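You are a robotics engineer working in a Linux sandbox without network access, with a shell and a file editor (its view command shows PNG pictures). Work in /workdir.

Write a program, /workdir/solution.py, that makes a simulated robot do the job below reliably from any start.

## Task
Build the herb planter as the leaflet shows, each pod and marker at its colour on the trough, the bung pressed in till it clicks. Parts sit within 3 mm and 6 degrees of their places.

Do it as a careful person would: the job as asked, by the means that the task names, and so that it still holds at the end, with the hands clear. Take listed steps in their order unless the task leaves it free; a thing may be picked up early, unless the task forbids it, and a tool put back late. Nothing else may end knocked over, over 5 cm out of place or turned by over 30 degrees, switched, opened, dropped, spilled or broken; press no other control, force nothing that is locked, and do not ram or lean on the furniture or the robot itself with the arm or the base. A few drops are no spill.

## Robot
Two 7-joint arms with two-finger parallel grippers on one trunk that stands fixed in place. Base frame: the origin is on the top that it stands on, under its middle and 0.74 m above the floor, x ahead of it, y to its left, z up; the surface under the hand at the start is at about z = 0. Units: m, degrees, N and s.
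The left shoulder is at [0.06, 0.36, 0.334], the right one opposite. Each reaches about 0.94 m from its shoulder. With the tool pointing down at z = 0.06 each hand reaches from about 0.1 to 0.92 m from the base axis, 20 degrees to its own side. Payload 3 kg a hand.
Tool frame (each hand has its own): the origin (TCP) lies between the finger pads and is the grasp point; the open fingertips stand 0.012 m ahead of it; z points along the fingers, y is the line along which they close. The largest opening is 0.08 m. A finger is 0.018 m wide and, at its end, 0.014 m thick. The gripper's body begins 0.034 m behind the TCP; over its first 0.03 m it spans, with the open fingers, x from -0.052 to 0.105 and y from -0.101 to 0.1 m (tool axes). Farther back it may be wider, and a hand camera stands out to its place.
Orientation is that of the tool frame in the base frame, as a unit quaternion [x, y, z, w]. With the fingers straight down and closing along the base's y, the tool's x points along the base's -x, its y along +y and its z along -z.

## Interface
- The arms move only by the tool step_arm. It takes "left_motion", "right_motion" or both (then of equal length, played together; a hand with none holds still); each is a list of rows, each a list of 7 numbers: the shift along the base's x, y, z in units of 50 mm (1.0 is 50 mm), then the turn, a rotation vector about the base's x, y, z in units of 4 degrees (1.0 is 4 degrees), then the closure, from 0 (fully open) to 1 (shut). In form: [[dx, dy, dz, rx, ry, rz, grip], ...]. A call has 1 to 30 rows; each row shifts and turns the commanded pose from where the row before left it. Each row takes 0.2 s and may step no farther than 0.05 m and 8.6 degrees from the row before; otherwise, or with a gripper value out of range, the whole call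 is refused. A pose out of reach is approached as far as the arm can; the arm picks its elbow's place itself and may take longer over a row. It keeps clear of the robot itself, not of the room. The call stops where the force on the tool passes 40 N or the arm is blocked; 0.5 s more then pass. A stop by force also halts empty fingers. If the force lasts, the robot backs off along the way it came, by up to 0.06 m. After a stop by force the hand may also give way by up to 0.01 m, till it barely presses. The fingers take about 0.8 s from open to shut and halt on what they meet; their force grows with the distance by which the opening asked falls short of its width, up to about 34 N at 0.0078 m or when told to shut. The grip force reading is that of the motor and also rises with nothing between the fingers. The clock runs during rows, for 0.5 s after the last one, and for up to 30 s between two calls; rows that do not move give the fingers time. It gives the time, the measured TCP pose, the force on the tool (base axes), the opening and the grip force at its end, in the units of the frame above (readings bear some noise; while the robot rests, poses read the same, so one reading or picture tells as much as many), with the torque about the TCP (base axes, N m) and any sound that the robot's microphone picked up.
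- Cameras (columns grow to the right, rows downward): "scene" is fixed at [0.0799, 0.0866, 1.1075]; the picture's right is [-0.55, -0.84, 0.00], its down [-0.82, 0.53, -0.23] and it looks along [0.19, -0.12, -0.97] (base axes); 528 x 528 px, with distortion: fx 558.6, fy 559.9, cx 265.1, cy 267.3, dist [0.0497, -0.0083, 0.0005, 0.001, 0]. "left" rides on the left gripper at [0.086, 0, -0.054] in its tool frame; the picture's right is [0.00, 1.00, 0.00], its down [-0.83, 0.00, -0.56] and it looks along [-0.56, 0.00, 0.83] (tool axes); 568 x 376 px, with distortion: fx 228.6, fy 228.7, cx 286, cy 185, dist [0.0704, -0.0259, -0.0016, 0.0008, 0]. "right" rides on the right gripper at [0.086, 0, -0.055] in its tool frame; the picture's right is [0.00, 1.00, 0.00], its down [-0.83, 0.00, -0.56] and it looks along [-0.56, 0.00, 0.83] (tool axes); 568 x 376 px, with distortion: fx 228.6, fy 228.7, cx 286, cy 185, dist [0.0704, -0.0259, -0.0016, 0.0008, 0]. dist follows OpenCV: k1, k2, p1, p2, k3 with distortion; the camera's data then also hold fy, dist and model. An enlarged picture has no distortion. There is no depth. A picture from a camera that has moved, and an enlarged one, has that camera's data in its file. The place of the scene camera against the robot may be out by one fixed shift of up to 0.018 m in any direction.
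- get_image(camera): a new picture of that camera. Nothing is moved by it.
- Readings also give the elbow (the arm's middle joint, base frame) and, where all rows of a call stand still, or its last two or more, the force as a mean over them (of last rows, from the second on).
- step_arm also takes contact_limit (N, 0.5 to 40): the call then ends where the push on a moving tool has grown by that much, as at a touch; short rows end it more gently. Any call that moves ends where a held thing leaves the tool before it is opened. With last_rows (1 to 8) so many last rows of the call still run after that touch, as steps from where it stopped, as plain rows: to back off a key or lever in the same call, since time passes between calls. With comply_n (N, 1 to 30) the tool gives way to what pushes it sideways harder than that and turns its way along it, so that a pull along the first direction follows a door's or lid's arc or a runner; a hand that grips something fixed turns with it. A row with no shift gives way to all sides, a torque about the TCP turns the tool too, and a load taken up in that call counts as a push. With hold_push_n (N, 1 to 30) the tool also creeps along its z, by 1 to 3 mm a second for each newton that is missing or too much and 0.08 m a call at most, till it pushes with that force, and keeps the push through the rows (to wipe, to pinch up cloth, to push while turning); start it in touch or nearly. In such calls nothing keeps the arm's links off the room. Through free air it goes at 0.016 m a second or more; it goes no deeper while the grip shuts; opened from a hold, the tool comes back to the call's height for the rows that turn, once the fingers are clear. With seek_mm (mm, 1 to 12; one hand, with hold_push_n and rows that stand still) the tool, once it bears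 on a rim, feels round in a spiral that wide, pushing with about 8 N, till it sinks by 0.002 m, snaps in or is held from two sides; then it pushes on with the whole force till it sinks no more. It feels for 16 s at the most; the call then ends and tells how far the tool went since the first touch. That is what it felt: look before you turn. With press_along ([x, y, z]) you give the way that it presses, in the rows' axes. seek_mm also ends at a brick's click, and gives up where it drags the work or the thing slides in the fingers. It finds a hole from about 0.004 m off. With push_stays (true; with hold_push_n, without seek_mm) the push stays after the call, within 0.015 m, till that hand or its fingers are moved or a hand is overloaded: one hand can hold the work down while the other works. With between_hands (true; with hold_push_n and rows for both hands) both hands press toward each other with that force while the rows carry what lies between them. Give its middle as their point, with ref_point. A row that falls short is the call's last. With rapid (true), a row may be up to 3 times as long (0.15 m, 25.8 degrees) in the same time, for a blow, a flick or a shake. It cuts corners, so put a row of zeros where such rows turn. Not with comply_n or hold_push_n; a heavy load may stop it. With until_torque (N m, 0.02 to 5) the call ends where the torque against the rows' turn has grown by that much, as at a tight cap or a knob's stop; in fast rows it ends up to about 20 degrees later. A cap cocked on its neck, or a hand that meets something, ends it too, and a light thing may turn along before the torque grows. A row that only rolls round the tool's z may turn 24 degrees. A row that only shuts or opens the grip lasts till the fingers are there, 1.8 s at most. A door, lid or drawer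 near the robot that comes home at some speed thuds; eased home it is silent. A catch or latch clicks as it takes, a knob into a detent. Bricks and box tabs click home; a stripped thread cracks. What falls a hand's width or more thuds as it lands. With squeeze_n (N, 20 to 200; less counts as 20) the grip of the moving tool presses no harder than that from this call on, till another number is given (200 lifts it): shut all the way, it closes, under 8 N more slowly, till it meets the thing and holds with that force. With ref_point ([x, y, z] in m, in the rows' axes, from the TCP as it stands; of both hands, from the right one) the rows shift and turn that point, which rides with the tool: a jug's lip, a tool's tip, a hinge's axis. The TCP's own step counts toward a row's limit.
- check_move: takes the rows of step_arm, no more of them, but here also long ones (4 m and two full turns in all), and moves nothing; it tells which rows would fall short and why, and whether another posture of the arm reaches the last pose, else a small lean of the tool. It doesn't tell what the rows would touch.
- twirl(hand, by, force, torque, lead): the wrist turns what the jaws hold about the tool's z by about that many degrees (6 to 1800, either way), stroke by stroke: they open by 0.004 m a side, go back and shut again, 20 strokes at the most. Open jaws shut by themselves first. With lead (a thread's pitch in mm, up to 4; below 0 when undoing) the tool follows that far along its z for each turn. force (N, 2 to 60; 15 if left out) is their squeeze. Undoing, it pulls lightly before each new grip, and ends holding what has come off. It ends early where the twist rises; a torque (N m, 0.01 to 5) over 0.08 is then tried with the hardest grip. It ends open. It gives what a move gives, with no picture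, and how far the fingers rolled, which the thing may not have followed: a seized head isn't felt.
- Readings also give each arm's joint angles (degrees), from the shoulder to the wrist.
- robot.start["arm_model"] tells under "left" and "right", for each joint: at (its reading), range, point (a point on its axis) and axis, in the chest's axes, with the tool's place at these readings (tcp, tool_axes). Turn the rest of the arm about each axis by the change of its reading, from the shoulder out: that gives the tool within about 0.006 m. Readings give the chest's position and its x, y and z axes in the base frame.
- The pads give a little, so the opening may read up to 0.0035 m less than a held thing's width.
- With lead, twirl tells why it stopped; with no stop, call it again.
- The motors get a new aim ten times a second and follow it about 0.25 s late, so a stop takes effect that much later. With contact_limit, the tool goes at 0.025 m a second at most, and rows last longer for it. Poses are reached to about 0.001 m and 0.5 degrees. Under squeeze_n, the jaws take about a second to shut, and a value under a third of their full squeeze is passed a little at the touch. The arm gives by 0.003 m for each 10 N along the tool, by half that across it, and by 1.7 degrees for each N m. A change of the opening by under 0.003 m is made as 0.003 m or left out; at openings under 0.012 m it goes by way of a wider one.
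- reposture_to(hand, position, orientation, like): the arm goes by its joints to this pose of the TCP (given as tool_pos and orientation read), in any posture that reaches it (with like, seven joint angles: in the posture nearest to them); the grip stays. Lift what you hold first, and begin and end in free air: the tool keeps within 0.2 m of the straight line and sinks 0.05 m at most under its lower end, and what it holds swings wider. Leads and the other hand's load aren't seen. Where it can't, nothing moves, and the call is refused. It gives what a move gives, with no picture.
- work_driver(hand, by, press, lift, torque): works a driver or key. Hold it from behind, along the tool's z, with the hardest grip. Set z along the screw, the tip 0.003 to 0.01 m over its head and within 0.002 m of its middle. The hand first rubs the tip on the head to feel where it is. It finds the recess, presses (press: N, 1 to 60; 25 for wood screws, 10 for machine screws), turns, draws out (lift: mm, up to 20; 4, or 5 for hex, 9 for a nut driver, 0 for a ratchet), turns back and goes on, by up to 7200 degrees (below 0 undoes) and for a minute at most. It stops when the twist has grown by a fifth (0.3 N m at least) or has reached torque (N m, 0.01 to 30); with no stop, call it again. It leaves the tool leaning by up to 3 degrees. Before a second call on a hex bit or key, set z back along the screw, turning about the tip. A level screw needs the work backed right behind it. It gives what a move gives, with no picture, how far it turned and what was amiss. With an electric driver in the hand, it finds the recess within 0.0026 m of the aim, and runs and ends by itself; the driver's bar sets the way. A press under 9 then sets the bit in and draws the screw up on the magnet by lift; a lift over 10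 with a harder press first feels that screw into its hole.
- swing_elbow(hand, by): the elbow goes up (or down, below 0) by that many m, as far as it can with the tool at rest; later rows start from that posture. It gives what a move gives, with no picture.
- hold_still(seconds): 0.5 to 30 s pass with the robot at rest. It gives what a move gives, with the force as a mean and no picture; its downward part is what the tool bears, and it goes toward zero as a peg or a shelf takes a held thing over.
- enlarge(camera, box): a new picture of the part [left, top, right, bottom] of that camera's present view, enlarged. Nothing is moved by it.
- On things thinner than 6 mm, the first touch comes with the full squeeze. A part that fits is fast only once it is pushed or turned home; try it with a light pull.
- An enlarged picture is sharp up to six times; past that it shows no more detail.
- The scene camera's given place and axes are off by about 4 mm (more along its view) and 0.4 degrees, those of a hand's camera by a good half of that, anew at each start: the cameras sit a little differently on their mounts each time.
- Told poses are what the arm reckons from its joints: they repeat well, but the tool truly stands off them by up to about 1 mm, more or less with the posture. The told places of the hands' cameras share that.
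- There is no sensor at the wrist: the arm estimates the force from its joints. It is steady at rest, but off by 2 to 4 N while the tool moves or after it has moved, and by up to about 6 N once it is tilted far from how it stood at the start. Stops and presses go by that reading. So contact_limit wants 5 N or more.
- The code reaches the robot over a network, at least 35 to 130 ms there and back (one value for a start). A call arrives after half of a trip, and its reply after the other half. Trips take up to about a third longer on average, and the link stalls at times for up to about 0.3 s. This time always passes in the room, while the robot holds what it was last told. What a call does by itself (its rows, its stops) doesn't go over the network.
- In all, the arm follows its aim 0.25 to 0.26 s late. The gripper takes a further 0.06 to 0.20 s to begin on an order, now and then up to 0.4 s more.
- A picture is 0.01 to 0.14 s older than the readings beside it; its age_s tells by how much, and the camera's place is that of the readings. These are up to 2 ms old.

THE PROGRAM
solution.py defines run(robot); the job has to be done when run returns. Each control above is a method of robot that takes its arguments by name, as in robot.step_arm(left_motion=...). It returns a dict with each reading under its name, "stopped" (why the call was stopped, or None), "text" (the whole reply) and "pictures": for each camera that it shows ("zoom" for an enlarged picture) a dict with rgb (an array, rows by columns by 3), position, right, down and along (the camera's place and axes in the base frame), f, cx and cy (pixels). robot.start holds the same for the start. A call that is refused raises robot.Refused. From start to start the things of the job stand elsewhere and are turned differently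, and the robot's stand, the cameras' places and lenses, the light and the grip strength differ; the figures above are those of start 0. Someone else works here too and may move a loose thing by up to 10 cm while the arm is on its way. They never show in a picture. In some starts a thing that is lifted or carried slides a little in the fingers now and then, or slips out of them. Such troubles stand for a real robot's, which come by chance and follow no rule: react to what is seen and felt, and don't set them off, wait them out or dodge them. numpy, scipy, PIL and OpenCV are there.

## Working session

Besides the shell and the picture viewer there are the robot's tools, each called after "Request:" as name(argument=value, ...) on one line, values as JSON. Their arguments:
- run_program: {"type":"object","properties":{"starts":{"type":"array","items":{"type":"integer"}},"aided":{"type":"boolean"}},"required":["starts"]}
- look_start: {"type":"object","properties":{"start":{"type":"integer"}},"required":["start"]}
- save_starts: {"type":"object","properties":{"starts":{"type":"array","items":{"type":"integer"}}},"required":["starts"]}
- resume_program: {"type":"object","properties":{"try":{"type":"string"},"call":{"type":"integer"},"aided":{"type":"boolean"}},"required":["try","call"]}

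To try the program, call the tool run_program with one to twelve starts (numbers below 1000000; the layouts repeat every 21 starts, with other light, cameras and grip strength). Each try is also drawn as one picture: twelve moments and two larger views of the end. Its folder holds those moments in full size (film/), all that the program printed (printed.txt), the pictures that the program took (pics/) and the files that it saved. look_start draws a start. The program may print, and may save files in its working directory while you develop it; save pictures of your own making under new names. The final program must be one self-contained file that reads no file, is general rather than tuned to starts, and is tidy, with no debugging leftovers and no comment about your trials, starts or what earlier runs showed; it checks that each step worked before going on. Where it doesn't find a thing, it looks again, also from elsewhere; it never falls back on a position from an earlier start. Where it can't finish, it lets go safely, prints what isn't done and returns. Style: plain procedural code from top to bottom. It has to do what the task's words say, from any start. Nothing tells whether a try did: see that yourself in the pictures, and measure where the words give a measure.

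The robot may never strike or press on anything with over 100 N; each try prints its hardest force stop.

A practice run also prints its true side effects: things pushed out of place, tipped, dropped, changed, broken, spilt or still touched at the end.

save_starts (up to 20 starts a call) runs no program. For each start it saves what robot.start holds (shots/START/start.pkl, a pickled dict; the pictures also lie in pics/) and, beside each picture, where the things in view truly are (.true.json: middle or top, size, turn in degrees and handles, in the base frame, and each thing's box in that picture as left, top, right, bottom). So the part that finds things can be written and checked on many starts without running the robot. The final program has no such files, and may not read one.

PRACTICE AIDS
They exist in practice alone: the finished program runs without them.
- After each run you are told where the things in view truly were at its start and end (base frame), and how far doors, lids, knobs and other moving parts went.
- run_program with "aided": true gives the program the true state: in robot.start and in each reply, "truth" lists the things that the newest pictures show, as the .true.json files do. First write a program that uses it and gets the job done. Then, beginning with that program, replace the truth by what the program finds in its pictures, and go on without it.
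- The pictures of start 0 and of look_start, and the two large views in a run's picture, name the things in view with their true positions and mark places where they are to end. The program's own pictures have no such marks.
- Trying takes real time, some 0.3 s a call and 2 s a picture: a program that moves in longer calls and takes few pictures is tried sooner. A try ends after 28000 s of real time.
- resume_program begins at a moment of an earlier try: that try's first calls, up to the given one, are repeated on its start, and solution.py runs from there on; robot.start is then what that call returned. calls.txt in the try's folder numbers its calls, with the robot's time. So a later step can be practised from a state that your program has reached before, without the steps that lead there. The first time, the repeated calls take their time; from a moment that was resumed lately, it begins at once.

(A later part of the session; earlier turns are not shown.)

```bash
cd /workdir && cat src/60_fit.py src/75_survey.py src/90_run.py
```

```text
# ---------------------------------------------------------------- fitting a part's outline to pictures

# Kinds of parts whose edges show also where the same colour lies on both sides.
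CREASED = ('bung', 'marker')


def piece_edges(solid, eye):
    """Points and directions along the rims, edges and outlines of one solid."""
    shape, at, size = solid
    lines, points, tangents = [], [], []
    heights = [-size[2], size[2]] if size[2] > 0.1 else [size[2]]
    if shape == 'box':
        corners = np.array([(-1, -1), (1, -1), (1, 1), (-1, 1)]) * size[:2]
        lines += [([*corners[k - 1], z], [*corners[k], z]) for k in range(4) for z in heights]
        lines += [([*corner, -size[2]], [*corner, size[2]]) for corner in corners]
    else:
        for z in heights:
            radius = size[int(z > 0)]
            around = np.linspace(0, 2 * np.pi, int(14 + 1.3 * radius), endpoint=False)
            points.append(np.stack([radius * np.cos(around), radius * np.sin(around), np.full(len(around), z)], 1))
            tangents.append(np.stack([-np.sin(around), np.cos(around), 0 * around], 1))
        x, y, z = (eye - at[:3, 3]) @ at[:3, :3]
        cosine = (size[:2].mean() + z * (size[1] - size[0]) / (2 * size[2])) / np.hypot(x, y)
        if abs(cosine) < 1:
            for a in np.arctan2(y, x) + np.array([-1, 1]) * np.arccos(cosine):
                lines.append([[r * np.cos(a), r * np.sin(a), z] for r, z in zip(size[:2], (-size[2], size[2]))])
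    for start, end in np.array(lines):
        length = np.linalg.norm(end - start)
        if length > 3:
            count = int(1.6 * length ** 0.55)
            points.append(start + ((np.arange(count) + 1) / (count + 1))[:, None] * (end - start))
            tangents.append(np.tile((end - start) / length, (count, 1)))
    return carry(at, np.vstack(points)), np.vstack(tangents) @ at[:3, :3].T


def outline(kind, pose, eye):
    """The edges of a part that show from the eye: points, tangents, outward normals and the colour inside."""
    colours = np.array([colour for colour, _ in PIECES[kind]] + ['none'])
    solids = placed(pose, [solid for _, solid in PIECES[kind]])
    edges = [piece_edges(solid, eye) for solid in solids]
    owner = np.concatenate([[k] * len(points) for k, (points, _) in enumerate(edges)])
    points, tangents = (np.vstack(column) for column in zip(*edges))
    normals = unit(np.cross(points - eye, tangents))
    probes = unit(np.vstack([points - 0.15 * normals, points + 0.15 * normals]) - eye)
    ranges = np.linalg.norm(points - eye, axis=1)
    depths = np.array([ray_entry(solid, eye, probes) for solid in solids] + [np.full(len(probes), 1e6)])
    clear = np.isin(colours, ('clear', 'glass'))
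    depths[np.ix_(clear, np.tile(~clear[owner], 2))] = np.inf
    first, depths = depths.argmin(0).reshape(2, -1), depths.min(0).reshape(2, -1)
    flipped = first[0] != owner
    normals[flipped] *= -1
    inner, outer = np.where(flipped, first[::-1], first)
    beyond = np.where(flipped, depths[0], depths[1]) - ranges
    distinct = (colours[inner] != colours[outer]) | (beyond > 4) | (family(kind) in CREASED)
    keep = (inner == owner) & (beyond > -0.8) & distinct
    marks = colours[owner] == 'mark'
    normals[marks] *= -1
    inside = colours[np.where(marks, outer, owner)]
    keep &= inside != 'none'
    return points[keep], tangents[keep], normals[keep], inside[keep]


def hand_solids(tool, opening):
    """The gripper, for telling what it hides."""
    solids = [box([-22, -102, -110], [22, 102, -33]), box([-54, -18, -90], [-28, 18, -43])]
    for side in (1, -1):
        solids += [slab(21, 17, -7, 13, 0, side * (opening / 2 + 6.5)),
                   slab(22, 18, -19, -7, 0, side * (opening / 2 + 14)),
                   slab(22, 22, -34, -19, 0, side * (opening / 2 + 17))]
    return placed(tool, solids)


def edge_candidates(view, kind, pose, hiders, reach):
    """For each visible edge point of a part, the four likeliest steps in the picture within reach (mm) of it."""
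    camera = camera_of(view)
    eye = camera[:3, 3]
    points, tangents, normals, colours = outline(kind, pose, eye)
    keep = in_picture(view, project(view, points, camera), 3) & ((points - eye) @ camera[:3, 2] > 20)
    keep[keep] = ~hidden(hiders + hand_solids(view['tool'], view['opening']), eye, points[keep] + 0.7 * normals[keep])
    if keep.sum() < 4:
        return None
    points, tangents, normals, colours = points[keep], tangents[keep], normals[keep], colours[keep]
    pixels = project(view, points, camera)
    across = (project(view, points + 0.1 * normals, camera) - pixels) * 10
    along = unit(project(view, points + 0.1 * tangents, camera) - pixels)
    pixel_size = 1 / np.linalg.norm(across, axis=1)
    count = int(np.clip(reach / np.median(pixel_size), 4, 60) / 0.7) + 4
    offsets = 0.7 * np.arange(-count, count + 1) * pixel_size[:, None]
    grid = pixels[:, None] + offsets[..., None] * across[:, None]
    profile = sum(cv2.remap(view['smooth'], np.float32(grid + k * along[:, None]), None, cv2.INTER_LINEAR,
                            borderMode=cv2.BORDER_REPLICATE) for k in (-1.3, 0, 1.3)) / 3
    slope = np.linalg.norm(profile[:, 2:] - profile[:, :-2], axis=2)
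    before, middle, after = slope[:, 2:-4], slope[:, 3:-3], slope[:, 4:-2]
    peak = np.clip((before - after) / (before - 2 * middle + after - 1e-6), -1, 1)
    places = offsets[:, 4:-4] + 0.35 * pixel_size[:, None] * peak
    inside, outside = profile[:, 1:-7], profile[:, 7:-1]
    contrast = middle / (profile[:, 4:-4].mean(2) + 25)
    weights = np.zeros(middle.shape)
    for colour in set(colours):
        rows = colours == colour
        weights[rows] = edge_weight(view, colour, contrast[rows], inside[rows], outside[rows])
    weights *= (middle > before) & (middle >= after)
    best = np.argsort(-weights * np.exp(-0.3 * (places / reach) ** 2), axis=1)[:, :4]
    return {'points': points, 'normals': normals, 'places': np.take_along_axis(places, best, 1),
            'weights': np.take_along_axis(weights, best, 1), 'blur': np.hypot(0.6 * pixel_size, 0.12)}


def shows(view, points):
    """Whether the box round these points reaches into a view."""
    pixels = project(view, points)
    return (pixels.max(0) > 0).all() and (pixels.min(0) < view['rgb'].shape[1::-1]).all()


def joined(matches):
    return {key: np.concatenate([match[key] for match in matches]) for key in matches[0]}


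def motion_rates(match, pivot):
    """How each edge point moves outward with the shifts and turns of a frame."""
    lever = np.cross(match['points'] - pivot[:3, 3], match['normals'])
    return np.hstack([match['normals'] @ pivot[:3, :3], np.radians(lever @ pivot[:3, :3])])


def agreement(match, moves, width):
    """For each set of outward moves and each edge point, how well its candidates agree with the move."""
    misses = (match['places'] - moves[..., None]) / np.hypot(match['blur'], width)[:, None]
    return match['weights'] / (1 + 0.5 * misses ** 2) ** 2


def search_motion(match, rates, spread, slack):
    """The motion within its spread that most edge points agree on, by narrowing random trials."""
    chance = np.random.default_rng(1)
    some = slice(None, None, 1 + len(rates) // 260)
    match, rates = {key: value[some] for key, value in match.items()}, rates[some]
    middle, scatter = np.zeros(len(spread)), np.diag(spread ** 2)
    for _ in range(5):
        trials = chance.multivariate_normal(middle, scatter, 350, method='cholesky')
        trials[0] = middle
        width = np.hypot(slack, 0.35 * np.sqrt(((rates @ scatter) * rates).sum(1).mean()))
        prior = 1 - 0.012 * ((trials / spread) ** 2).sum(1)
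        scores = agreement(match, trials @ rates.T, width).max(-1).mean(-1) * prior
        elite = trials[np.argsort(-scores)[:18]]
        middle, scatter = elite[:9].mean(0), np.cov(elite.T) + 0.08 * scatter
    return middle


def settle_motion(match, rates, spread, motion, origin, slack):
    """Robust least squares from a first motion."""
    index = np.arange(len(rates))
    for width in slack + np.array([0.8, 0.5, 0.3, 0.15, 0.05, 0, 0]):
        votes = agreement(match, rates @ motion, width)
        pick = votes.argmax(1)
        weights = votes[index, pick] / (match['blur'] ** 2 + slack ** 2) * min(1, 3 * len(spread) ** 2 / len(rates))
        information = rates.T @ (weights[:, None] * rates) + np.diag(spread ** -2)
        motion = np.linalg.solve(information, rates.T @ (weights * match['places'][index, pick]) + origin / spread ** 2)
    return motion


def matches_in(views, kind, pose, hiders, reach):
    return list(filter(None, (edge_candidates(view, kind, pose, hiders, reach) for view in views)))


def fit_once(views, kind, pose, spread, hiders, pivot, slack):
    total, score, count = np.zeros(6), 0, 0
    reach = 2 * spread[:3].max() + np.radians(2 * spread[3:].max()) * min(span_of(kind), 120) / 2 + 1
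    for stage, reach in enumerate((reach, reach / 3 + 1, 1.5)):
        matches = matches_in(views, kind, pose, hiders, reach)
        if not matches:
            return 0, pose, 0
        match = joined(matches)
        rates = motion_rates(match, pivot)
        motion = search_motion(match, rates, spread / (1 + 2 * stage), slack) if stage < 2 else np.zeros(6)
        motion = settle_motion(match, rates, spread, motion, -total, slack)
        step = pivot @ frame(motion[:3], turn(motion[3:])) @ inverse(pivot)
        pose, pivot, total = trued(step @ pose), shifted(pivot, pivot[:3, :3] @ motion[:3]), total + motion
        score, count = agreement(match, rates @ motion, slack + 0.15).max(1).mean(), len(rates)
    return score, pose, count


def fit(views, kind, pose, spreads, hiders, pivot=None, slack=0.3):
    """Fits a part to pictures from a first pose, once for each spread by which that may be off (three shifts, three
    turns of the pivot frame). Gives the share of its outline that is found, the pose, and how many points show."""
    views = [view for view in views if shows(view, carry(pose, corners_of(kind)))]
    score, count = 1, 0
    for spread in np.array(spreads, float):
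        if score > 0.1:
            about = frame(carry(pose, middle_of(kind))) if pivot is None else pivot
            score, pose, count = fit_once(views, kind, pose, spread, hiders, about, slack)
    return score, pose, count


def own_evidence(views, kind, pose, rival, hiders):
    """How well the views show those edges of a part in a pose that would lie elsewhere in a rival pose."""
    matches = matches_in(views, kind, pose, hiders, 1.5)
    if not matches:
        return 0
    match = joined(matches)
    moves = ((carry(rival @ inverse(pose), match['points']) - match['points']) * match['normals']).sum(1)
    votes = agreement(match, 0 * moves, 0.3).max(1)[np.abs(moves) > 1.6]
    return votes.sum() / (len(votes) + 8)


def outdoes(views, kind, rival, expected, hiders):
    """Whether the pictures speak clearly for a rival pose of a part rather than for the expected one."""
    evidence = own_evidence(views, kind, expected, rival, hiders)
    margin = 0.25 if kind == 'dome' else 0.15
    return own_evidence(views, kind, rival, expected, hiders) > max(1.35 * evidence, evidence + margin)


def calibrate(views, trough):
    """Finds the trough's pose together with how each hand's camera sits on its mount."""
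    spread = np.array([8, 8, 0.5, 0.1, 0.1, 3] + [2, 2, 2, 0.3, 0.3, 0.3] * 2)
    total = np.zeros(18)
    for reach, slack in ((10, 3), (6, 1.5), (3, 0.6), (2, 0.3)):
        matches, rates = [], []
        for view in views:
            match = edge_candidates(view, 'trough', trough, [], reach)
            if match:
                own = -motion_rates(match, camera_of(view))
                mounts = [own * (view['hand'] == hand) for hand in HANDS]
                matches.append(match)
                rates.append(np.hstack([motion_rates(match, trough)] + mounts))
        motion = settle_motion(joined(matches), np.vstack(rates), spread, np.zeros(18), -total, slack)
        total += motion
        steps = [frame(step[:3], turn(step[3:])) for step in motion.reshape(3, 6)]
        trough = trough @ steps[0]
        for hand, step in zip(HANDS, steps[1:]):
            now['camera fix'][hand] = now['camera fix'][hand] @ step
    return trough
# ---------------------------------------------------------------- looking round

# The hand, the point that it looks at (in the mat's frame), and the bearing, slant and distance of its view.
VIEWPOINTS = [('left', (0, 20, 40), 0, 42, 340), ('left', (-60, 0, 40), -90, 12, 400),
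              ('left', (-200, -30, 40), 180, 15, 390), ('right', (250, 0, 40), 0, 25, 400),
              ('right', (290, 0, 40), 70, 8, 420), ('right', (40, 0, 40), 100, 30, 380),
              ('right', (230, -20, 40), 180, 15, 400)]
MORE_VIEWPOINTS = [('right', (0, -50, 30), 15, 45, 300), ('right', (150, -170, 0), -150, 10, 340),
                   ('left', (-280, 0, 30), 20, 25, 360), ('left', (-120, -160, 0), 160, 10, 340),
                   ('right', (400, 30, 0), -40, 20, 380), ('left', (0, 110, 30), -90, 0, 330)]

# The heights at which a fallen part is sought: in the trough, wedged beside it, on it and on the plate.
LEDGES = (SEAT_HEIGHTS['post'][0], 31, 45, 58, TOP, SEAT_HEIGHTS['dome'][0])
SEARCH_ORDER = ['plate', 'bar', 'post', 'float', 'tube', 'pod', 'marker', 'bung', 'dome', 'basket']


def views_from(hand, target, bearing, slant, reach):
    return wide_views(hand) if aim_camera(hand, np.array(target, float), bearing, slant, reach) else []


def views_over_mat(hand, target, *sight):
    return views_from(hand, carry(now['mat'], target), *sight)


def locate_lost(views, floors):
    kinds = dict.fromkeys(part['kind'] for part in lost_parts())
    for kind in sorted(kinds, key=lambda kind: SEARCH_ORDER.index(family(kind))):
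        locate(views, [part for part in lost_parts() if part['kind'] == kind], floors)


def sight_trough(hands):
    """Looks down from high up, with one hand after the other, until the trough is seen; gives the views and it."""
    views = []
    for hand, (target, bearing) in zip(hands, (((330, -90, 30), 0), ((330, 60, 30), -60), ((330, -240, 30), 60))):
        views += views_from(hand, target, bearing, 5, 470)
        trough = find_trough(views) if views else None
        if trough is not None:
            return views, trough
    return views, None


def survey():
    """Finds the trough, the leaflet and the parts, and gives the order of the herbs' labels; None if that fails."""
    now.update({'trough': None, 'fixtures': UNSEEN, 'ruled out': [], 'camera fix': dict.fromkeys(HANDS, np.eye(4)),
                'colour cast': dict.fromkeys(HANDS, np.zeros(2))})
    for part in now['parts']:
        part['pose'] = None
    views, trough = sight_trough(('left', 'left', 'right'))
    if trough is None:
        return None
    now['mat'] = trough
    for viewpoint in VIEWPOINTS:
        views += views_over_mat(*viewpoint)
    balance_colours(views, trough)
    now['mat'] = now['trough'] = calibrate(views, trough)
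    balance_colours(views, now['trough'])
    fixtures = placed(now['mat'], GROUND + HOLDERS) + [find_leaflet(views)]
    for viewpoint in MORE_VIEWPOINTS + [None]:
        now['fixtures'] = fixtures
        locate_lost(views, (0, MAT_TOP))
        herbs = read_labels(views)
        if viewpoint is None or (herbs and not lost_parts()):
            return herbs
        now['fixtures'] = fixtures + UNSEEN[:2]
        views += views_over_mat(*viewpoint)


def regain_trough(hand):
    """Finds the trough anew after it has been moved."""
    _, trough = sight_trough([hand] * 3)
    if trough is None:
        raise Setback('the trough is nowhere to be seen')
    set_trough(trough @ frame(axes=rot(2, 180 * (trough[:3, 0] @ now['trough'][:3, 0] < 0))))


def hands_for(spot):
    """The hands, the one on the side of a spot first."""
    return HANDS if spot[1] > now['mat'][1, 3] else HANDS[::-1]


def examine(part):
    """Looks closely at a part that has been seen from afar; if it is not there after all, that place is ruled out."""
    middle = box_of(part).mean(0)
    views = list(islice(views_round(part, hands_for(middle)), 2))
    if not views:
        return True
    score, pose = grounded(views, part, *best_rest(views, part, part['pose'], (0, MAT_TOP) + LEDGES))
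    if credible(views, part, score, pose):
        part['pose'] = levelled(part['kind'], pose)
        return True
    now['ruled out'].append((part['kind'], middle))
    part['pose'] = None
    return False


def find_lost(views, floors):
    """Looks in some views for the lost parts and examines what it finds, a few times over if that proves wrong."""
    for _ in range(3):
        lost = lost_parts()
        locate_lost(views, floors)
        if all([examine(part) for part in lost if part['pose'] is not None]):
            return


def search(part):
    """Looks for a lost part: round the place where it was last seen, then everywhere."""
    last = part['last pose']
    spot = carry(now['mat'], [0, 0, 0]) if last is None else carry(last, middle_of(part['kind']))
    spot[2] = 30
    near, far = hands_for(spot)
    inward = -90 if near == 'left' else 90
    sights = [(near, spot, inward, 5, 340), (near, spot, 0, 25, 340), (near, spot, 180, 15, 340),
              (far, spot, -inward, 15, 380)]
    sights += [(hand, carry(now['mat'], target), *sight) for hand, target, *sight in VIEWPOINTS + MORE_VIEWPOINTS]
    views, now['ruled out'] = [], []
    part['searches'] += 1
    for count, sight in enumerate(sights, 1):
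        views += views_from(*sight)
        for floors in ((0, MAT_TOP), LEDGES) if count in (2, 4, 8, 11, len(sights)) and views else ():
            find_lost(views, floors)
            if part['pose'] is not None:
                return True
    return False
# ---------------------------------------------------------------- the job

MOST_GOES = 16

# After how many steps the planter is looked over, before the next ones cover or hem in these parts, and at the end.
STAGES = [(4, ('basket',)), (7, ('pod',)), (18, STANDING), (19, STANDING)]


def steps_for(herbs):
    """The leaflet's steps in their order: the kind of part and its place on the trough."""
    pots = [(k * PITCH, 8) for k in (-1, 0, 1)]
    steps = [('plate', (0, 8)),
             *[('basket', pot) for pot in pots],
             *[(herb + ' pod', pot) for herb, pot in zip(herbs, pots)],
             *[('dome', pot) for pot in pots],
             *[(herb + ' marker', (pot[0], -39)) for herb, pot in zip(herbs, pots)],
             ('bung', (-121, -30)), ('tube', (121, -30)), ('float', (121, -30)),
             *[('post', place) for place in POST_PLACES],
             ('bar', (0, 8))]
    return [{'kind': kind, 'place': place, 'spare': False, 'goes': 0} for kind, place in steps]


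def parts_for(step):
    """The loose parts that could serve a step, after a search for any that have gone missing."""
    for part in lost_parts():
        if part['pose'] is None and not part['searches']:
            search(part)
    parts = [part for part in now['parts'] if part['kind'] == step['kind'] and part['seat'] is None]
    if all(part['pose'] is None for part in parts) and parts[0]['searches'] < 3:
        search(parts[0])
    if all(part['pose'] is None for part in parts):
        raise Setback('the %s is nowhere to be seen' % step['kind'])
    return [part for part in parts if part['pose'] is not None]


def move_part(plan):
    """Takes a part and puts it at its goal; if that fails three times, it is set down."""
    part, hand, step = plan['part'], plan['hand'], plan['goal']['step']
    take(plan)
    for _ in range(3):
        if now['held'][hand]:
            attempt(put, hand, seat_goal(part, step) if step else plan['goal'])
    if now['held'][hand]:
        set_down(hand)


def bring_part(step):
    """Makes one move toward having a part at a step's seat, unless one has already fallen into place. To redo an
    earlier step, the bar has to come off first."""
    parts, bar = parts_for(step), now['parts'][-1]
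    for part in parts:
        if sits_at(step, part['pose']):
            part.update(seat=step, checked=False)
            return
    if step['kind'] != 'bar' and bar['pose'] is not None and bar['pose'][2, 3] > 2 * TOP:
        bar['seat'], parts = None, [bar]
        plan = plan_to_spot(bar)
    else:
        plan = plan_step(step, parts)
    if plan is None:
        lose(parts[0], 'cannot be taken as it seems to lie')
    move_part(plan)


def try_step(step):
    """One go at a step: brings a part if its seat is empty, and checks the one that is there."""
    if not parts_at(step):
        bring_part(step)
    for part in parts_at(step):
        if part['kind'] != 'bung':
            confirm(part)
        elif not any(attempt(press_home, part, push) or has_clicked() for push in BUNG_PUSHES):
            lose(part, 'does not go home')
        part['checked'] = True


def steps_left(steps):
    return [step for step in steps if not any(part['checked'] for part in parts_at(step))]


def work_through(steps):
    """Works on the first step that is not done, until none is left or one has had too many goes; tells which."""
    while steps_left(steps):
        step = steps_left(steps)[0]
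        if step['goes'] == MOST_GOES:
            return False
        step['goes'] += 1
        attempt(try_step, step)
    return True


def build(steps):
    """Does the steps in stages. After each, a camera goes to where the whole planter shows, and what no longer sits
    at its seat is put back. Gives the steps that are left."""
    for count, families in STAGES:
        if not work_through(steps[:count]):
            break
        travel('right', REST)
        aim_camera('left', carry(now['trough'], (0, 0, 100)), 0, 38, 290)
        doubt(families)
    work_through(steps)
    return steps_left(steps)


def finish(left):
    """Frees and parks the hands, and tells what is left to do."""
    for hand in HANDS:
        if now['held'][hand]:
            attempt(set_down, hand)
        rise(hand)
        travel(hand, REST)
    print('Not done: %s.' % ', '.join(step['kind'] for step in left) if left else 'The planter is built.')


def begin(robot):
    now.clear()
    now.update({'robot': robot, 'trough': None, 'fixtures': UNSEEN, 'lens': robot.start['pictures'], 'heard': '',
                'missed': {hand: [] for hand in HANDS}, 'closure': dict.fromkeys(HANDS, 0),
                'held': dict.fromkeys(HANDS), 'tool offset': dict.fromkeys(HANDS, np.zeros(3))})
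    now['parts'] = [{'kind': step['kind'], 'pose': None, 'last pose': None, 'seat': None, 'checked': False,
                     'bound for': None, 'has stuck': False, 'searches': 1, 'shifts': 0} for step in steps_for(HERBS)]
    note(robot.start)
    now['aim'] = {hand: tool_of(hand) for hand in HANDS}


def run(robot):
    begin(robot)
    travel('right', REST)
    herbs = survey() or survey()
    if herbs is None:
        print('The trough or its labels could not be made out.')
    finish(build(steps_for(herbs)) if herbs else steps_for(HERBS))
```

```bash
cd /workdir && cat src/80_handle.py; cat dev/t193b.py; cat dev/lib.py
```

```text
# ---------------------------------------------------------------- taking and placing

GENTLE_GRIP, FIRM_GRIP = 20, 200
TOUCH = 7
LIGHT_PUSH, JAM = 10, 25
BUNG_PUSHES = (30, 35, 40)
SHUT_TIPS = 12.8
LOW_EYE = TOP + 55

# The plate's way in: how far its lowest corner is from its place along, across and up, and the plate's two tilts.
PLATE_WAY = [(2.5, 2.5, 10, 2, 7), (2.5, 2.5, 3, 2, 7), (-1.2, 2.5, 3, 2, 7), (-1.2, 2.5, 3, 0, 7),
             (-0.5, -1.4, 3, 0, 7), (-0.5, -1.4, 3, 0, 0), (-0.3, -0.5, 3, 0, 0)]


def go_to(hand, joints):
    there = travel(hand, joints)
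    play(hand, [np.zeros(6)] * (1 if there else 5))
    if not there:
        raise Setback('the %s arm found no free way' % hand)


def come_down(hand, tool, way, height, leeway=0):
    """Lines the tool up with a pose where it is, then comes down along a way to a height over it, slowly at the end.
    Gives how far above that height it has ended, as after a touch; some leeway may be allowed for that."""
    start = aim_of(hand)
    above = max(height, (start[:3, 3] - tool[:3, 3]) @ way)
    stops = [start] + [shifted(tool, way * level) for level in (above, min(above, max(height, 7)), height)]
    rows = [row for one, two, stride in zip(stops, stops[1:], (5, 4.5, 1.5)) for row in rows_to(one, two, stride)]
    play(hand, rows + [np.zeros(6)], contact_limit=TOUCH + 2)
    miss = (tool_of(hand) - stops[-1])[:3, 3]
    if np.linalg.norm(miss - way * np.clip(miss @ way, 0, leeway)) > 3.2:
        now['missed'][hand].append(tool)
        raise Setback('the %s hand was held up on its way down' % hand)
    return miss @ way


def rise(hand):
    """Takes a hand, with what it holds, straight up until it is clear of everything; after a stop it starts anew."""
    for _ in range(3):
        scene = scene_for(hand)
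        tools = np.array([shifted(tool_of(hand), height * UP) for height in range(0, 260, 10)])
        clear = ball_gap(scene['solids'], tools, scene['balls']) > 19
        top = tools[clear.argmax() if clear.any() else 12]
        slow = shifted(tools[0], UP * min(18, top[2, 3] - tools[0][2, 3]))
        if clear[0] or not play(hand, rows_to(tools[0], slow, 6) + rows_to(slow, top, 15) + [np.zeros(6)]):
            return


def refit(views, part, spreads):
    """Corrects a loose part's pose from close views. One that stood square is taken to stand so still, unless they
    speak against it; in its holder it cannot lean far. If they should show it and do not, it is lost; the last view
    alone decides that where more than a sliver of the part should show in it."""
    kind, hiders = part['kind'], solids_around(part)
    shown, whole = (fit(views[-1:], kind, part['pose'], [[0.1] * 6], solids)[2] for solids in (hiders, []))
    if shown < 20:
        return
    score, pose = rated(views, part, part['pose'], spreads)
    if score < SURE:
        other_score, other = best_rest(views, part, pose, (0, MAT_TOP, TOP))
        if other_score > max(SURE, 1.3 * score):
            score, pose = other_score, other
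    score, pose = grounded(views, part, score, pose)
    if tilt_of(part['pose']) < 1 < tilt_of(pose):
        square = rated(views, part, part['pose'], [[*spread[:2], 1, 0.2, 0.2, spread[5]] for spread in spreads])
        homes = np.reshape(HOLDER_PLACES.get(family(kind), []), (-1, 3))
        in_holder = (np.linalg.norm(carry(now['mat'], homes) - square[1][:3, 3], axis=1) < 5).any()
        leans = not (in_holder and tilt_of(pose) > 6) and outdoes(views, kind, pose, square[1], hiders)
        if square[0] > LIKELY and not leans:
            score, pose = square
    if shown > whole / 3:
        score = min(score, fit(views[-1:], kind, pose, [[0.5] * 6], hiders, slack=0.5)[0])
    if score < 0.8 * LIKELY:
        now['missed'][views[-1]['hand']].append(views[-1]['tool'])
        lose(part, 'is not where it was')
    part['pose'] = levelled(kind, pose)


def take(plan):
    """Looks at a part from above, then from nearer, grips it and lifts it."""
    part, hand, hold = plan['part'], plan['hand'], plan['hold']
    kind = part['kind']
    set_jaws(hand, hold['width'] + SPARE_OPENING)
    go_to(hand, plan['joints'])
    pose, way, views = plan['pose'], unit((plan['top'] - plan['tool'])[:3, 3]), []
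    for height, spreads in ((24, [[6, 6, 2, 5, 5, 8], [2, 2, 1.5, 4, 4, 3]]), (0, [[1.5, 1.5, 1.5, 3, 3, 2]])):
        views.append(close_up(hand, box_of(part), 6 + height / 2))
        refit(views, part, spreads)
        pose = spun_like(kind, part['pose'], pose)
        tool = pose @ hold['tool']
        balls = np.vstack([PALM_BALLS, finger_balls(opening_of(hand))])
        if np.linalg.norm((tool - plan['tool'])[:3, 3]) > 12 or ball_gap(solids_around(part), tool, balls) < -1.5:
            raise Setback('the %s has to be taken another way' % kind)
        if come_down(hand, tool, way, height, hold['leeway']) > 0.8 and not height:
            play(hand, [np.append(0.8 * way, np.zeros(3)), np.zeros(6)])
    for squeeze in (GENTLE_GRIP, FIRM_GRIP) if kind in ('bar', 'post', 'bung') else (GENTLE_GRIP,):
        set_jaws(hand, 0, squeeze_n=squeeze)
    if not -4 < opening_of(hand) - hold['width'] < 2:
        set_jaws(hand, max(opening_of(hand), hold['width']) + SPARE_OPENING)
        now['missed'][hand].append(tool)
        raise Setback('the fingers did not close on the %s' % kind)
    in_hand = inverse(tool_of(hand)) @ pose
    in_hand[1, 3] -= carry(in_hand, hold['tool'][:3, 3])[1]
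    part.update({'in hand': in_hand, 'gripped': in_hand, 'hold': hold, 'width': opening_of(hand),
                 'bound for': plan['goal']['step'], 'has stuck': False})
    now['held'][hand] = part
    attempt(rise, hand)


def look_in_hand(hand, views):
    """Measures how the part sits in the fingers: as it was gripped, unless the pictures show that it has slid or,
    beyond that, turned."""
    part, tool = now['held'][hand], tool_of(hand)
    kind, hiders, gripped = part['kind'], things_around(part), tool @ part['gripped']
    close = [0.8, 0.6, 0.8, 0.6, 0.5, 0.6]
    _, pose, _ = fit(views, kind, gripped, [close], hiders, tool, 0.15)
    for spreads in ([[2, 0.6, 3.5, 0.6, 0.5, 0.6], close], [[4, 1, 5, 2, 10, 3], [1.5, 0.6, 1.5, 1, 3, 1]]):
        _, rival, _ = best_of([fit(views, kind, shifted(gripped, -drop * UP), spreads, hiders, tool, 0.15)
                               for drop in (1, 6, 12)])
        if outdoes(views, kind, rival, pose, hiders):
            pose, part['gripped'] = rival, inverse(tool) @ rival
    part.update({'pose': pose, 'in hand': inverse(tool) @ pose})


def track_trough(views, part):
    """Corrects the trough's pose from close views round a part; tells whether they show it. The farther it seems to
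    have moved, the better the match has to be."""
    hiders = [solid for other in now['parts'] if other['pose'] is not None
              for solid in placed(other['pose'], solids_of(other['kind']))]
    pivot = frame([*part['pose'][:2, 3], TOP], now['trough'][:3, :3])
    spreads = [[3, 3, 1, 0.1, 0.1, 1], [0.7, 0.7, 0.7, 0.1, 0.1, 0.3]]
    score, pose, seen = fit(views, 'trough', now['trough'], spreads, hiders, pivot, 0.15)
    moved = np.linalg.norm(carry(pose, corners_of('trough')) - carry(now['trough'], corners_of('trough')), axis=1).max()
    if score > LIKELY + min(moved, 4.5) / 20 and seen > 12:
        set_trough(pose)
        return True
    return False


def look_at_trough(hand, views):
    """Gives how the trough's pose has changed, by some views or else by a wider one. If it has gone from its place,
    it is sought anew."""
    before, part = now['trough'], now['held'][hand]
    if not (track_trough(views, part) or track_trough([close_up(hand, carry(before, corners_of('trough')))], part)):
        regain_trough(hand)
        raise Setback('the trough was not where it had been')
    return now['trough'] @ inverse(before)


def peer_from(hand, offset):
    """Measures the trough from a little way off, where it shows better, and comes back; gives how it has changed."""
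    row = np.append(offset, np.zeros(3)) / 4
    play(hand, [row] * 4 + [np.zeros(6)] * 2)
    change = look_at_trough(hand, [])
    play(hand, [-row] * 4 + [np.zeros(6)] * 2)
    return change


def eye_height(hand):
    return (tool_of(hand) @ MOUNT[hand])[2, 3]


def line_up(hand, pose, step):
    """Looks at the held part and its seat, comes down to just over the rim, and looks again until the part stands
    square over it. Gives the part's pose at the seat as it is seen from there. The bar hides its seat, and a camera
    that is nearly level with the trough's top cannot tell where a seat is, so these look from elsewhere first."""
    part = now['held'][hand]
    kind, planned = part['kind'], part['in hand']
    depth = depth_of(kind) if step else 0
    if step and kind == 'bar':
        pose = peer_from(hand, -55 * now['trough'][:3, 1]) @ pose
    elif step and eye_height(hand) < LOW_EYE + 3:
        pose = peer_from(hand, (LOW_EYE + 45 - eye_height(hand)) * UP) @ pose
    for look in range(4):
        views = [close_up(hand, box_of(part))]
        seat_shows = step and kind != 'bar' and eye_height(hand) > LOW_EYE
        if seat_shows:
            mouth = [(x, y, depth + z) for x in (-30, 30) for y in (-30, 30) for z in (0, 20)]
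            views.append(close_up(hand, carry(pose, mouth)))
        look_in_hand(hand, views)
        if seat_shows:
            pose = look_at_trough(hand, views) @ pose
        if np.linalg.norm(turn_between(planned, part['in hand'])) > 6:
            raise Setback('the %s has turned in the fingers' % kind)
        pose = spun_like(kind, pose, part['pose'])
        askew = np.linalg.norm(turn_between(part['pose'], pose))
        if look and askew < 0.3 + 0.15 * look and np.linalg.norm((pose - part['pose'])[:2, 3]) < 2:
            break
        come_down(hand, pose @ inverse(part['in hand']), UP, depth + 5)
    return pose


def sink(hand, place):
    """Takes the TCP over a place, then down to it until it touches, slowly at both ends; gives how far short it is."""
    start = aim_of(hand)
    over = frame([*place[:2], start[2, 3]], start[:3, :3])
    way = max(0, start[2, 3] - place[2] + 1.5)
    stops = [shifted(over, -UP * depth) for depth in (0, min(9, way), max(min(9, way), way - 6), way)]
    rows = rows_to(start, over, 2)
    for upper, lower, stride in zip(stops, stops[1:], (1, 3.5, 1)):
        rows += rows_to(upper, lower, stride)
    play(hand, rows + [np.zeros(6)], contact_limit=TOUCH)
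    return tool_of(hand)[2, 3] - place[2]


def tuck_in(hand, pose):
    """Gets the plate, which has hardly any play, past the rim: a corner dips in first, then an end and a side are
    slid to their walls and laid level. Gives the TCP's place for the plate's seat."""
    in_hand = now['held'][hand]['in hand']
    sides = np.sign([inverse(in_hand)[0, 3], inverse(in_hand)[1, 0], 1])
    corner, tools = corners_of('plate')[-1] * sides * [1, 1, 0], [aim_of(hand)]
    for along, across, up, pitch, roll in PLATE_WAY:
        tipped = frame(corner + sides * [-along, -across, up], rot(1, sides[0] * pitch) @ rot(0, -sides[1] * roll))
        tools.append(pose @ tipped @ frame(-corner) @ inverse(in_hand))
    rows = [row for one, two in zip(tools, tools[1:]) for row in rows_to(one, two, 1)]
    if play(hand, rows + [np.zeros(6)], contact_limit=2 * TOUCH):
        raise Setback('the plate has caught on the rim')
    return tools[-1][:3, 3] - PLATE_WAY[-1][2] * UP


def insert(hand, place, short):
    """Lowers the held part into its seat. Where it catches, it is pushed a little and, unless it is the plate, which
    would jam, it feels round. One that stops well inside for a second time may have slid in the fingers, and is left
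    for a look to judge."""
    part = now['held'][hand]
    kind, depth = part['kind'], depth_of(part['kind'])
    usual = (short + 1.5, short + max(2, depth / 7))
    wanted, allowed = {'plate': (0.6, 0.6), 'bung': (depth - 2, depth - 2)}.get(kind, usual)
    if part['has stuck']:
        allowed = max(allowed, 0.4 * depth)
    left = sink(hand, place)
    if left > wanted:
        play(hand, [np.zeros(6)] * 6, hold_push_n=LIGHT_PUSH, press_along=[0, 0, -1])
        left = sink(hand, np.append(aim_of(hand)[:2, 3], place[2]))
    if left > allowed and kind != 'plate':
        play(hand, [np.zeros(6)] * 3, hold_push_n=LIGHT_PUSH, seek_mm=3, press_along=[0, 0, -1], contact_limit=JAM)
        left = sink(hand, np.append(aim_of(hand)[:2, 3], place[2]))
    if left > allowed:
        part['has stuck'] = True
        raise Setback('the %s stuck %.0f mm short of its seat' % (kind, left))


def let_go(hand):
    """Eases off before opening, or the hand would spring down onto what lies under the fingertips."""
    part = now['held'][hand]
    spring = np.clip((tool_of(hand) - aim_of(hand))[2, 3], 0, 3)
    play(hand, [[0, 0, spring + 0.3, 0, 0, 0]])
    set_jaws(hand, part['width'] + SPARE_OPENING)
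    now['held'][hand] = None
    rise(hand)
    part['pose'] = levelled(part['kind'], settled(part))


def put(hand, goal):
    """Carries the held part over its goal, lines it up, lowers it until it sits, and lets go."""
    part, step = now['held'][hand], goal['step']
    kind = part['kind']
    holds = [{'tool': inverse(part['in hand']), 'width': part['width']}]
    if np.abs(carry(part['hold']['tool'] @ part['in hand'], corners_of(kind)) - corners_of(kind)).max() < 3:
        holds.append(part['hold'])
    stances = (stance(hand, part, ways_to_put(part, hold, goal), joints_of(hand)) for hold in holds)
    chosen = next(filter(None, stances), None)
    if chosen is None:
        raise Setback('the %s cannot be put there as it is held' % kind)
    go_to(hand, chosen['joints'])
    short = chosen['pose'][2, 3] - seat_pose(step)[2, 3] if step else 0
    pose = line_up(hand, shifted(chosen['pose'], -short * UP), step)
    place = pose[:3, 3] - tool_of(hand)[:3, :3] @ part['in hand'][:3, 3]
    now['heard'], part['bound for'] = '', step
    if step:
        insert(hand, tuck_in(hand, pose) if kind == 'plate' else place, short)
    else:
        sink(hand, place)
    let_go(hand)
    part['shifts'] += 1
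    if step:
        part.update(pose=levelled(kind, pose), seat=None if step['spare'] else step, checked=False)


def carry_to_spot(hand):
    """Takes the held part over a free spot, turning it only about the vertical."""
    part = now['held'][hand]
    middle = box_of(part).mean(0)
    tools = [frame([*spot[:2], middle[2]], rot(2, yaw)) @ shifted(tool_of(hand), -middle)
             for spot in free_spots(part, 5) for yaw in range(0, 360, 30)]
    joints = best_posture(hand, tools) if tools else None
    if joints is not None:
        go_to(hand, joints)


def set_down(hand):
    """Frees a hand of its part on a free spot: in one of the ways that it can rest, or failing that as it is held."""
    part = now['held'][hand]
    for tilt in sorted(RESTS[family(part['kind'])], key=lambda rest: abs(rest - tilt_of(part['pose']))):
        for goal in resting_goals(part, tilt) if now['held'][hand] else []:
            if now['held'][hand]:
                attempt(put, hand, goal)
    if now['held'][hand]:
        attempt(carry_to_spot, hand)
    if now['held'][hand]:
        part['bound for'] = None
        sink(hand, tool_of(hand)[:3, 3] - UP * (box_of(part)[:, 2].min() + 5))
        let_go(hand)
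        lose(part, 'has been set down as it was held')


def attempt(action, *arguments):
    """Gives an action's result, or None after a setback, from which the hands back off."""
    try:
        return action(*arguments)
    except Setback as setback:
        print('Setback: %s.' % setback)
    for hand in HANDS:
        attempt(rise, hand)
    return None


def has_clicked():
    return 'snap' in now['heard'] or 'click' in now['heard']


def press_home(part, push):
    """Presses the bung with the shut fingertips until it clicks or, unheard, stands no higher than when it is home."""
    head = corners_of('bung')[-1, 2] + SHUT_TIPS
    ways = ways_to_take(part, {'tool': frame([0, 0, head + depth_of('bung') + 2], DOWN), 'width': -SPARE_OPENING})
    stances = {hand: stance(hand, part, ways, joints_of(hand)) for hand in HANDS}
    chosen = cheapest(dict(option, hand=hand) for hand, option in stances.items() if option)
    if chosen is None:
        raise Setback('the bung cannot be reached')
    hand, home = chosen['hand'], np.append(chosen['tool'][:2, 3], SEAT_HEIGHTS['bung'][0] + head)
    set_jaws(hand, 0, squeeze_n=GENTLE_GRIP)
    go_to(hand, chosen['joints'])
    come_down(hand, chosen['tool'], UP, 3)
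    sink(hand, home)
    play(hand, [[0, 0, -1, 0, 0, 0]] * 26, contact_limit=push)
    left = tool_of(hand)[2, 3] - home[2]
    rise(hand)
    if not has_clicked() and abs(left) > 1.5:
        raise Setback('the bung has not clicked home')
    return True


def seated_pose(views, part):
    """How well some views show a part that has been put on its seat, and its pose there."""
    track_trough(views, part)
    kind, hiders = part['kind'], solids_around(part)
    seated = fit(views, kind, part['pose'], [[1.2, 1.2, 1.2, 1.5, 1.5, 1]], hiders)
    spreads = [[4, 4, 5, 7, 7, 2], [1.5, 1.5, 1.5, 2, 2, 1]]
    loose = best_of([fit(views, kind, shifted(part['pose'], height * UP), spreads, hiders) for height in (0, 7, 14)])
    score, pose, seen = loose if outdoes(views, kind, loose[1], seated[1], hiders) else seated
    return score * min(1, seen / 20), pose


def confirm(part):
    """Checks in a picture that a part sits at its seat, and from other sides as well if there is doubt, if it has
    stuck before, or if it is the bar, whose far end does not show from where it was let go."""
    hands = sorted(HANDS, key=lambda hand: np.linalg.norm((tool_of(hand) - part['pose'])[:3, 3]))
    score, pose = seated_pose([close_up(hands[0], box_of(part), 25)], part)
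    views, more = [], views_round(part, hands)
    fewest = 2 if part['has stuck'] else 1 if part['kind'] == 'bar' else 0
    for count in range(3):
        if score > SURE and sits_at(part['seat'], pose) and count >= fewest:
            return
        views += islice(more, 1)
        score, pose = seated_pose(views, part)
    if score < (SURE + LIKELY) / 2:
        lose(part, 'does not show at its seat')
    if not sits_at(part['seat'], pose):
        part.update(pose=levelled(part['kind'], pose), seat=None)
        raise Setback('the %s does not sit right' % part['kind'])
exec(open('/workdir/dev/lib.py').read())
L=load_run('075_start193')
S=[(st,s) for st,s,H in L['saves'] if st['kind']=='bung']
now.clear(); now.update(pickle.loads(S[0][1])); part=[p for p in now['parts'] if p['kind']=='bung'][0]
for name,xy in (('start',(118,-251.5)),('pushed',(113.5,-265))):
  part['pose']=frame([*xy,20.8],rot(1,180))
  print(name)
  rng=np.random.default_rng(0); N=300000
  for point,width in (((0,0,4),21.2),((0,0,14),27.5)):
    T=rng.uniform([0,-12,-61,-6,4],[360,12,61,6,12],(N,5)); spin,roll,tilt,side,ahead=T.T[...,None]
    axes=(rot(2,spin)@rot(0,roll)@rot(1,tilt)@DOWN)[:,0]
    tools=frame(carry(part['pose'],point)-side*axes[:,:,0]-ahead*axes[:,:,2],axes)
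    solids=solids_around(part)
    hull=ball_gap(BODY,tools,HULL_BALLS); k=hull>16; T,tools,hull=T[k],tools[k],hull[k]
    palm=ball_gap(solids,tools,PALM_BALLS,10); k=palm>2.4; T,tools,hull,palm=T[k],tools[k],hull[k],palm[k]
    if not len(T): print(point,'none'); continue
    fing=ball_gap(solids,tools,finger_balls(width+10),4); own=own_gap('bung',inverse(part['pose'])@tools,width+7); k=(fing>.5)&(own>.7); T,tools,hull,palm=T[k],tools[k],hull[k],palm[k]
    cover=np.minimum(np.minimum(9-abs(T[:,3]),12-T[:,4]),(17.5-abs(T[:,3])-T[:,4])/1.41)
    for fam in (-1,1):
      for hm in (16,22,26,30):
        k=np.flatnonzero((np.sign(T[:,2])==fam)&(hull>hm))
        if len(k):
            b=k[cover[k].argmax()]; print(point,fam,'hull>',hm,len(k),'cover %.1f'%cover[b],T[b].round(1),'palm %.1f'%palm[b],'yaw %.0f'%heading(tools[b][:3,0]))
for q,p in (((.78,.569,-.21,.153),(120.1,-241.6,24.3)),):
    t=frame(p,Rotation.from_quat(q).as_matrix()); print('used',ball_gap(BODY,t,HULL_BALLS),ball_gap(solids,t,PALM_BALLS))
import glob,pickle,sys,time
sys.path.insert(0,'/workdir/dev')
from show import grid
for _f in sorted(glob.glob('/workdir/src/*.py')): exec(compile(open(_f).read(),_f,'exec'))
np.set_printoptions(precision=2,suppress=True,linewidth=170)
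STARTS=[0,1,3,4,5,6,8,9,11,12,14,17]
def reset():
    now.clear(); now['colour cast']={h:np.zeros(2) for h in HANDS}; now['parts']=[]; now['camera fix']={h:np.eye(4) for h in HANDS}
    now['ruled out']=[]; now.update(trough=None,fixtures=[],held={h:None for h in HANDS},missed={h:[] for h in HANDS})
def prep(v):
    v['smooth']=cv2.GaussianBlur(np.float32(v['rgb']),(0,0),0.7); return v
def survey_of(s):
    V,t=pickle.load(open(f'/workdir/runs/012_start{s}/survey.pkl','rb'))
    return [prep(v) for p in V for v in p],t
def kind_of(n):
    for a,b in (('basil','green'),('thyme','purple'),('chives','yellow')):
        if a in n: return n.replace(a,b)
    return n.split()[-1]
def draw(v,items,hiders=(),flip=True,scale=1):
    im=cv2.resize(v['rgb'][:,:,::-1].copy(),None,fx=scale,fy=scale,interpolation=cv2.INTER_CUBIC)
    for kind,pose in items:
        eye=camera_of(v)[:3,3]; P,T,N,C=outline(kind,pose,eye)
        P=P[(P-eye)@camera_of(v)[:3,2]>10]
        if len(P): P=P[~hidden(list(hiders)+hand_solids(v['tool'],v['opening']),eye,P)]
        for a in (project(v,P)+.5)*scale-.5:
            if abs(a).max()<5000: cv2.circle(im,(int(a[0]*16),int(a[1]*16)),14,(255,0,255),-1,cv2.LINE_AA,4)
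    return im[::-1,::-1].copy() if flip else im
def pv(p): return np.concatenate([p[:3,3],[angle(p[:3,2],UP),heading(p[:3,0])]])
def load_run(d):
    d=d if d.startswith('runs') else sorted(glob.glob('/workdir/runs/'+d+'*'))[0]
    L=pickle.load(open(d+'/log.pkl','rb')); L['files']=sorted(glob.glob(d+'/pics/*_zoom.png'),key=lambda f:int(f.split('/')[-1].split('_')[0])); return L
def view_of(L,i):
    v=dict(L['views'][i]); v['rgb']=cv2.imread(L['files'][i])[:,:,::-1].copy(); v['id']=i; return prep(v)
def restore(L,e):
    reset(); now.update(pickle.loads(pickle.dumps(e['state']))); return [view_of(L,i) for i in e['views']],now['parts'][e['idx']]
def label(im,t): cv2.putText(im,t,(5,18),0,.55,(0,255,255),2); return im
import json
def plain_views(d,hands):
    """views of a non-debug run; hands: string of l/r per zoom picture"""
    fs=sorted(glob.glob(d+'/pics/*_zoom.png'),key=lambda f:int(f.split('/')[-1].split('_')[0]))
    out=[]
    for f,h in zip(fs,hands):
        if h=='-': continue
        c=json.load(open(f[:-3]+'json')); c['rgb']=cv2.imread(f)[:,:,::-1].copy()
        v=make_view({'l':'left','r':'right'}[h],c,80); v['id']=len(out); out.append(v)
    return out
```

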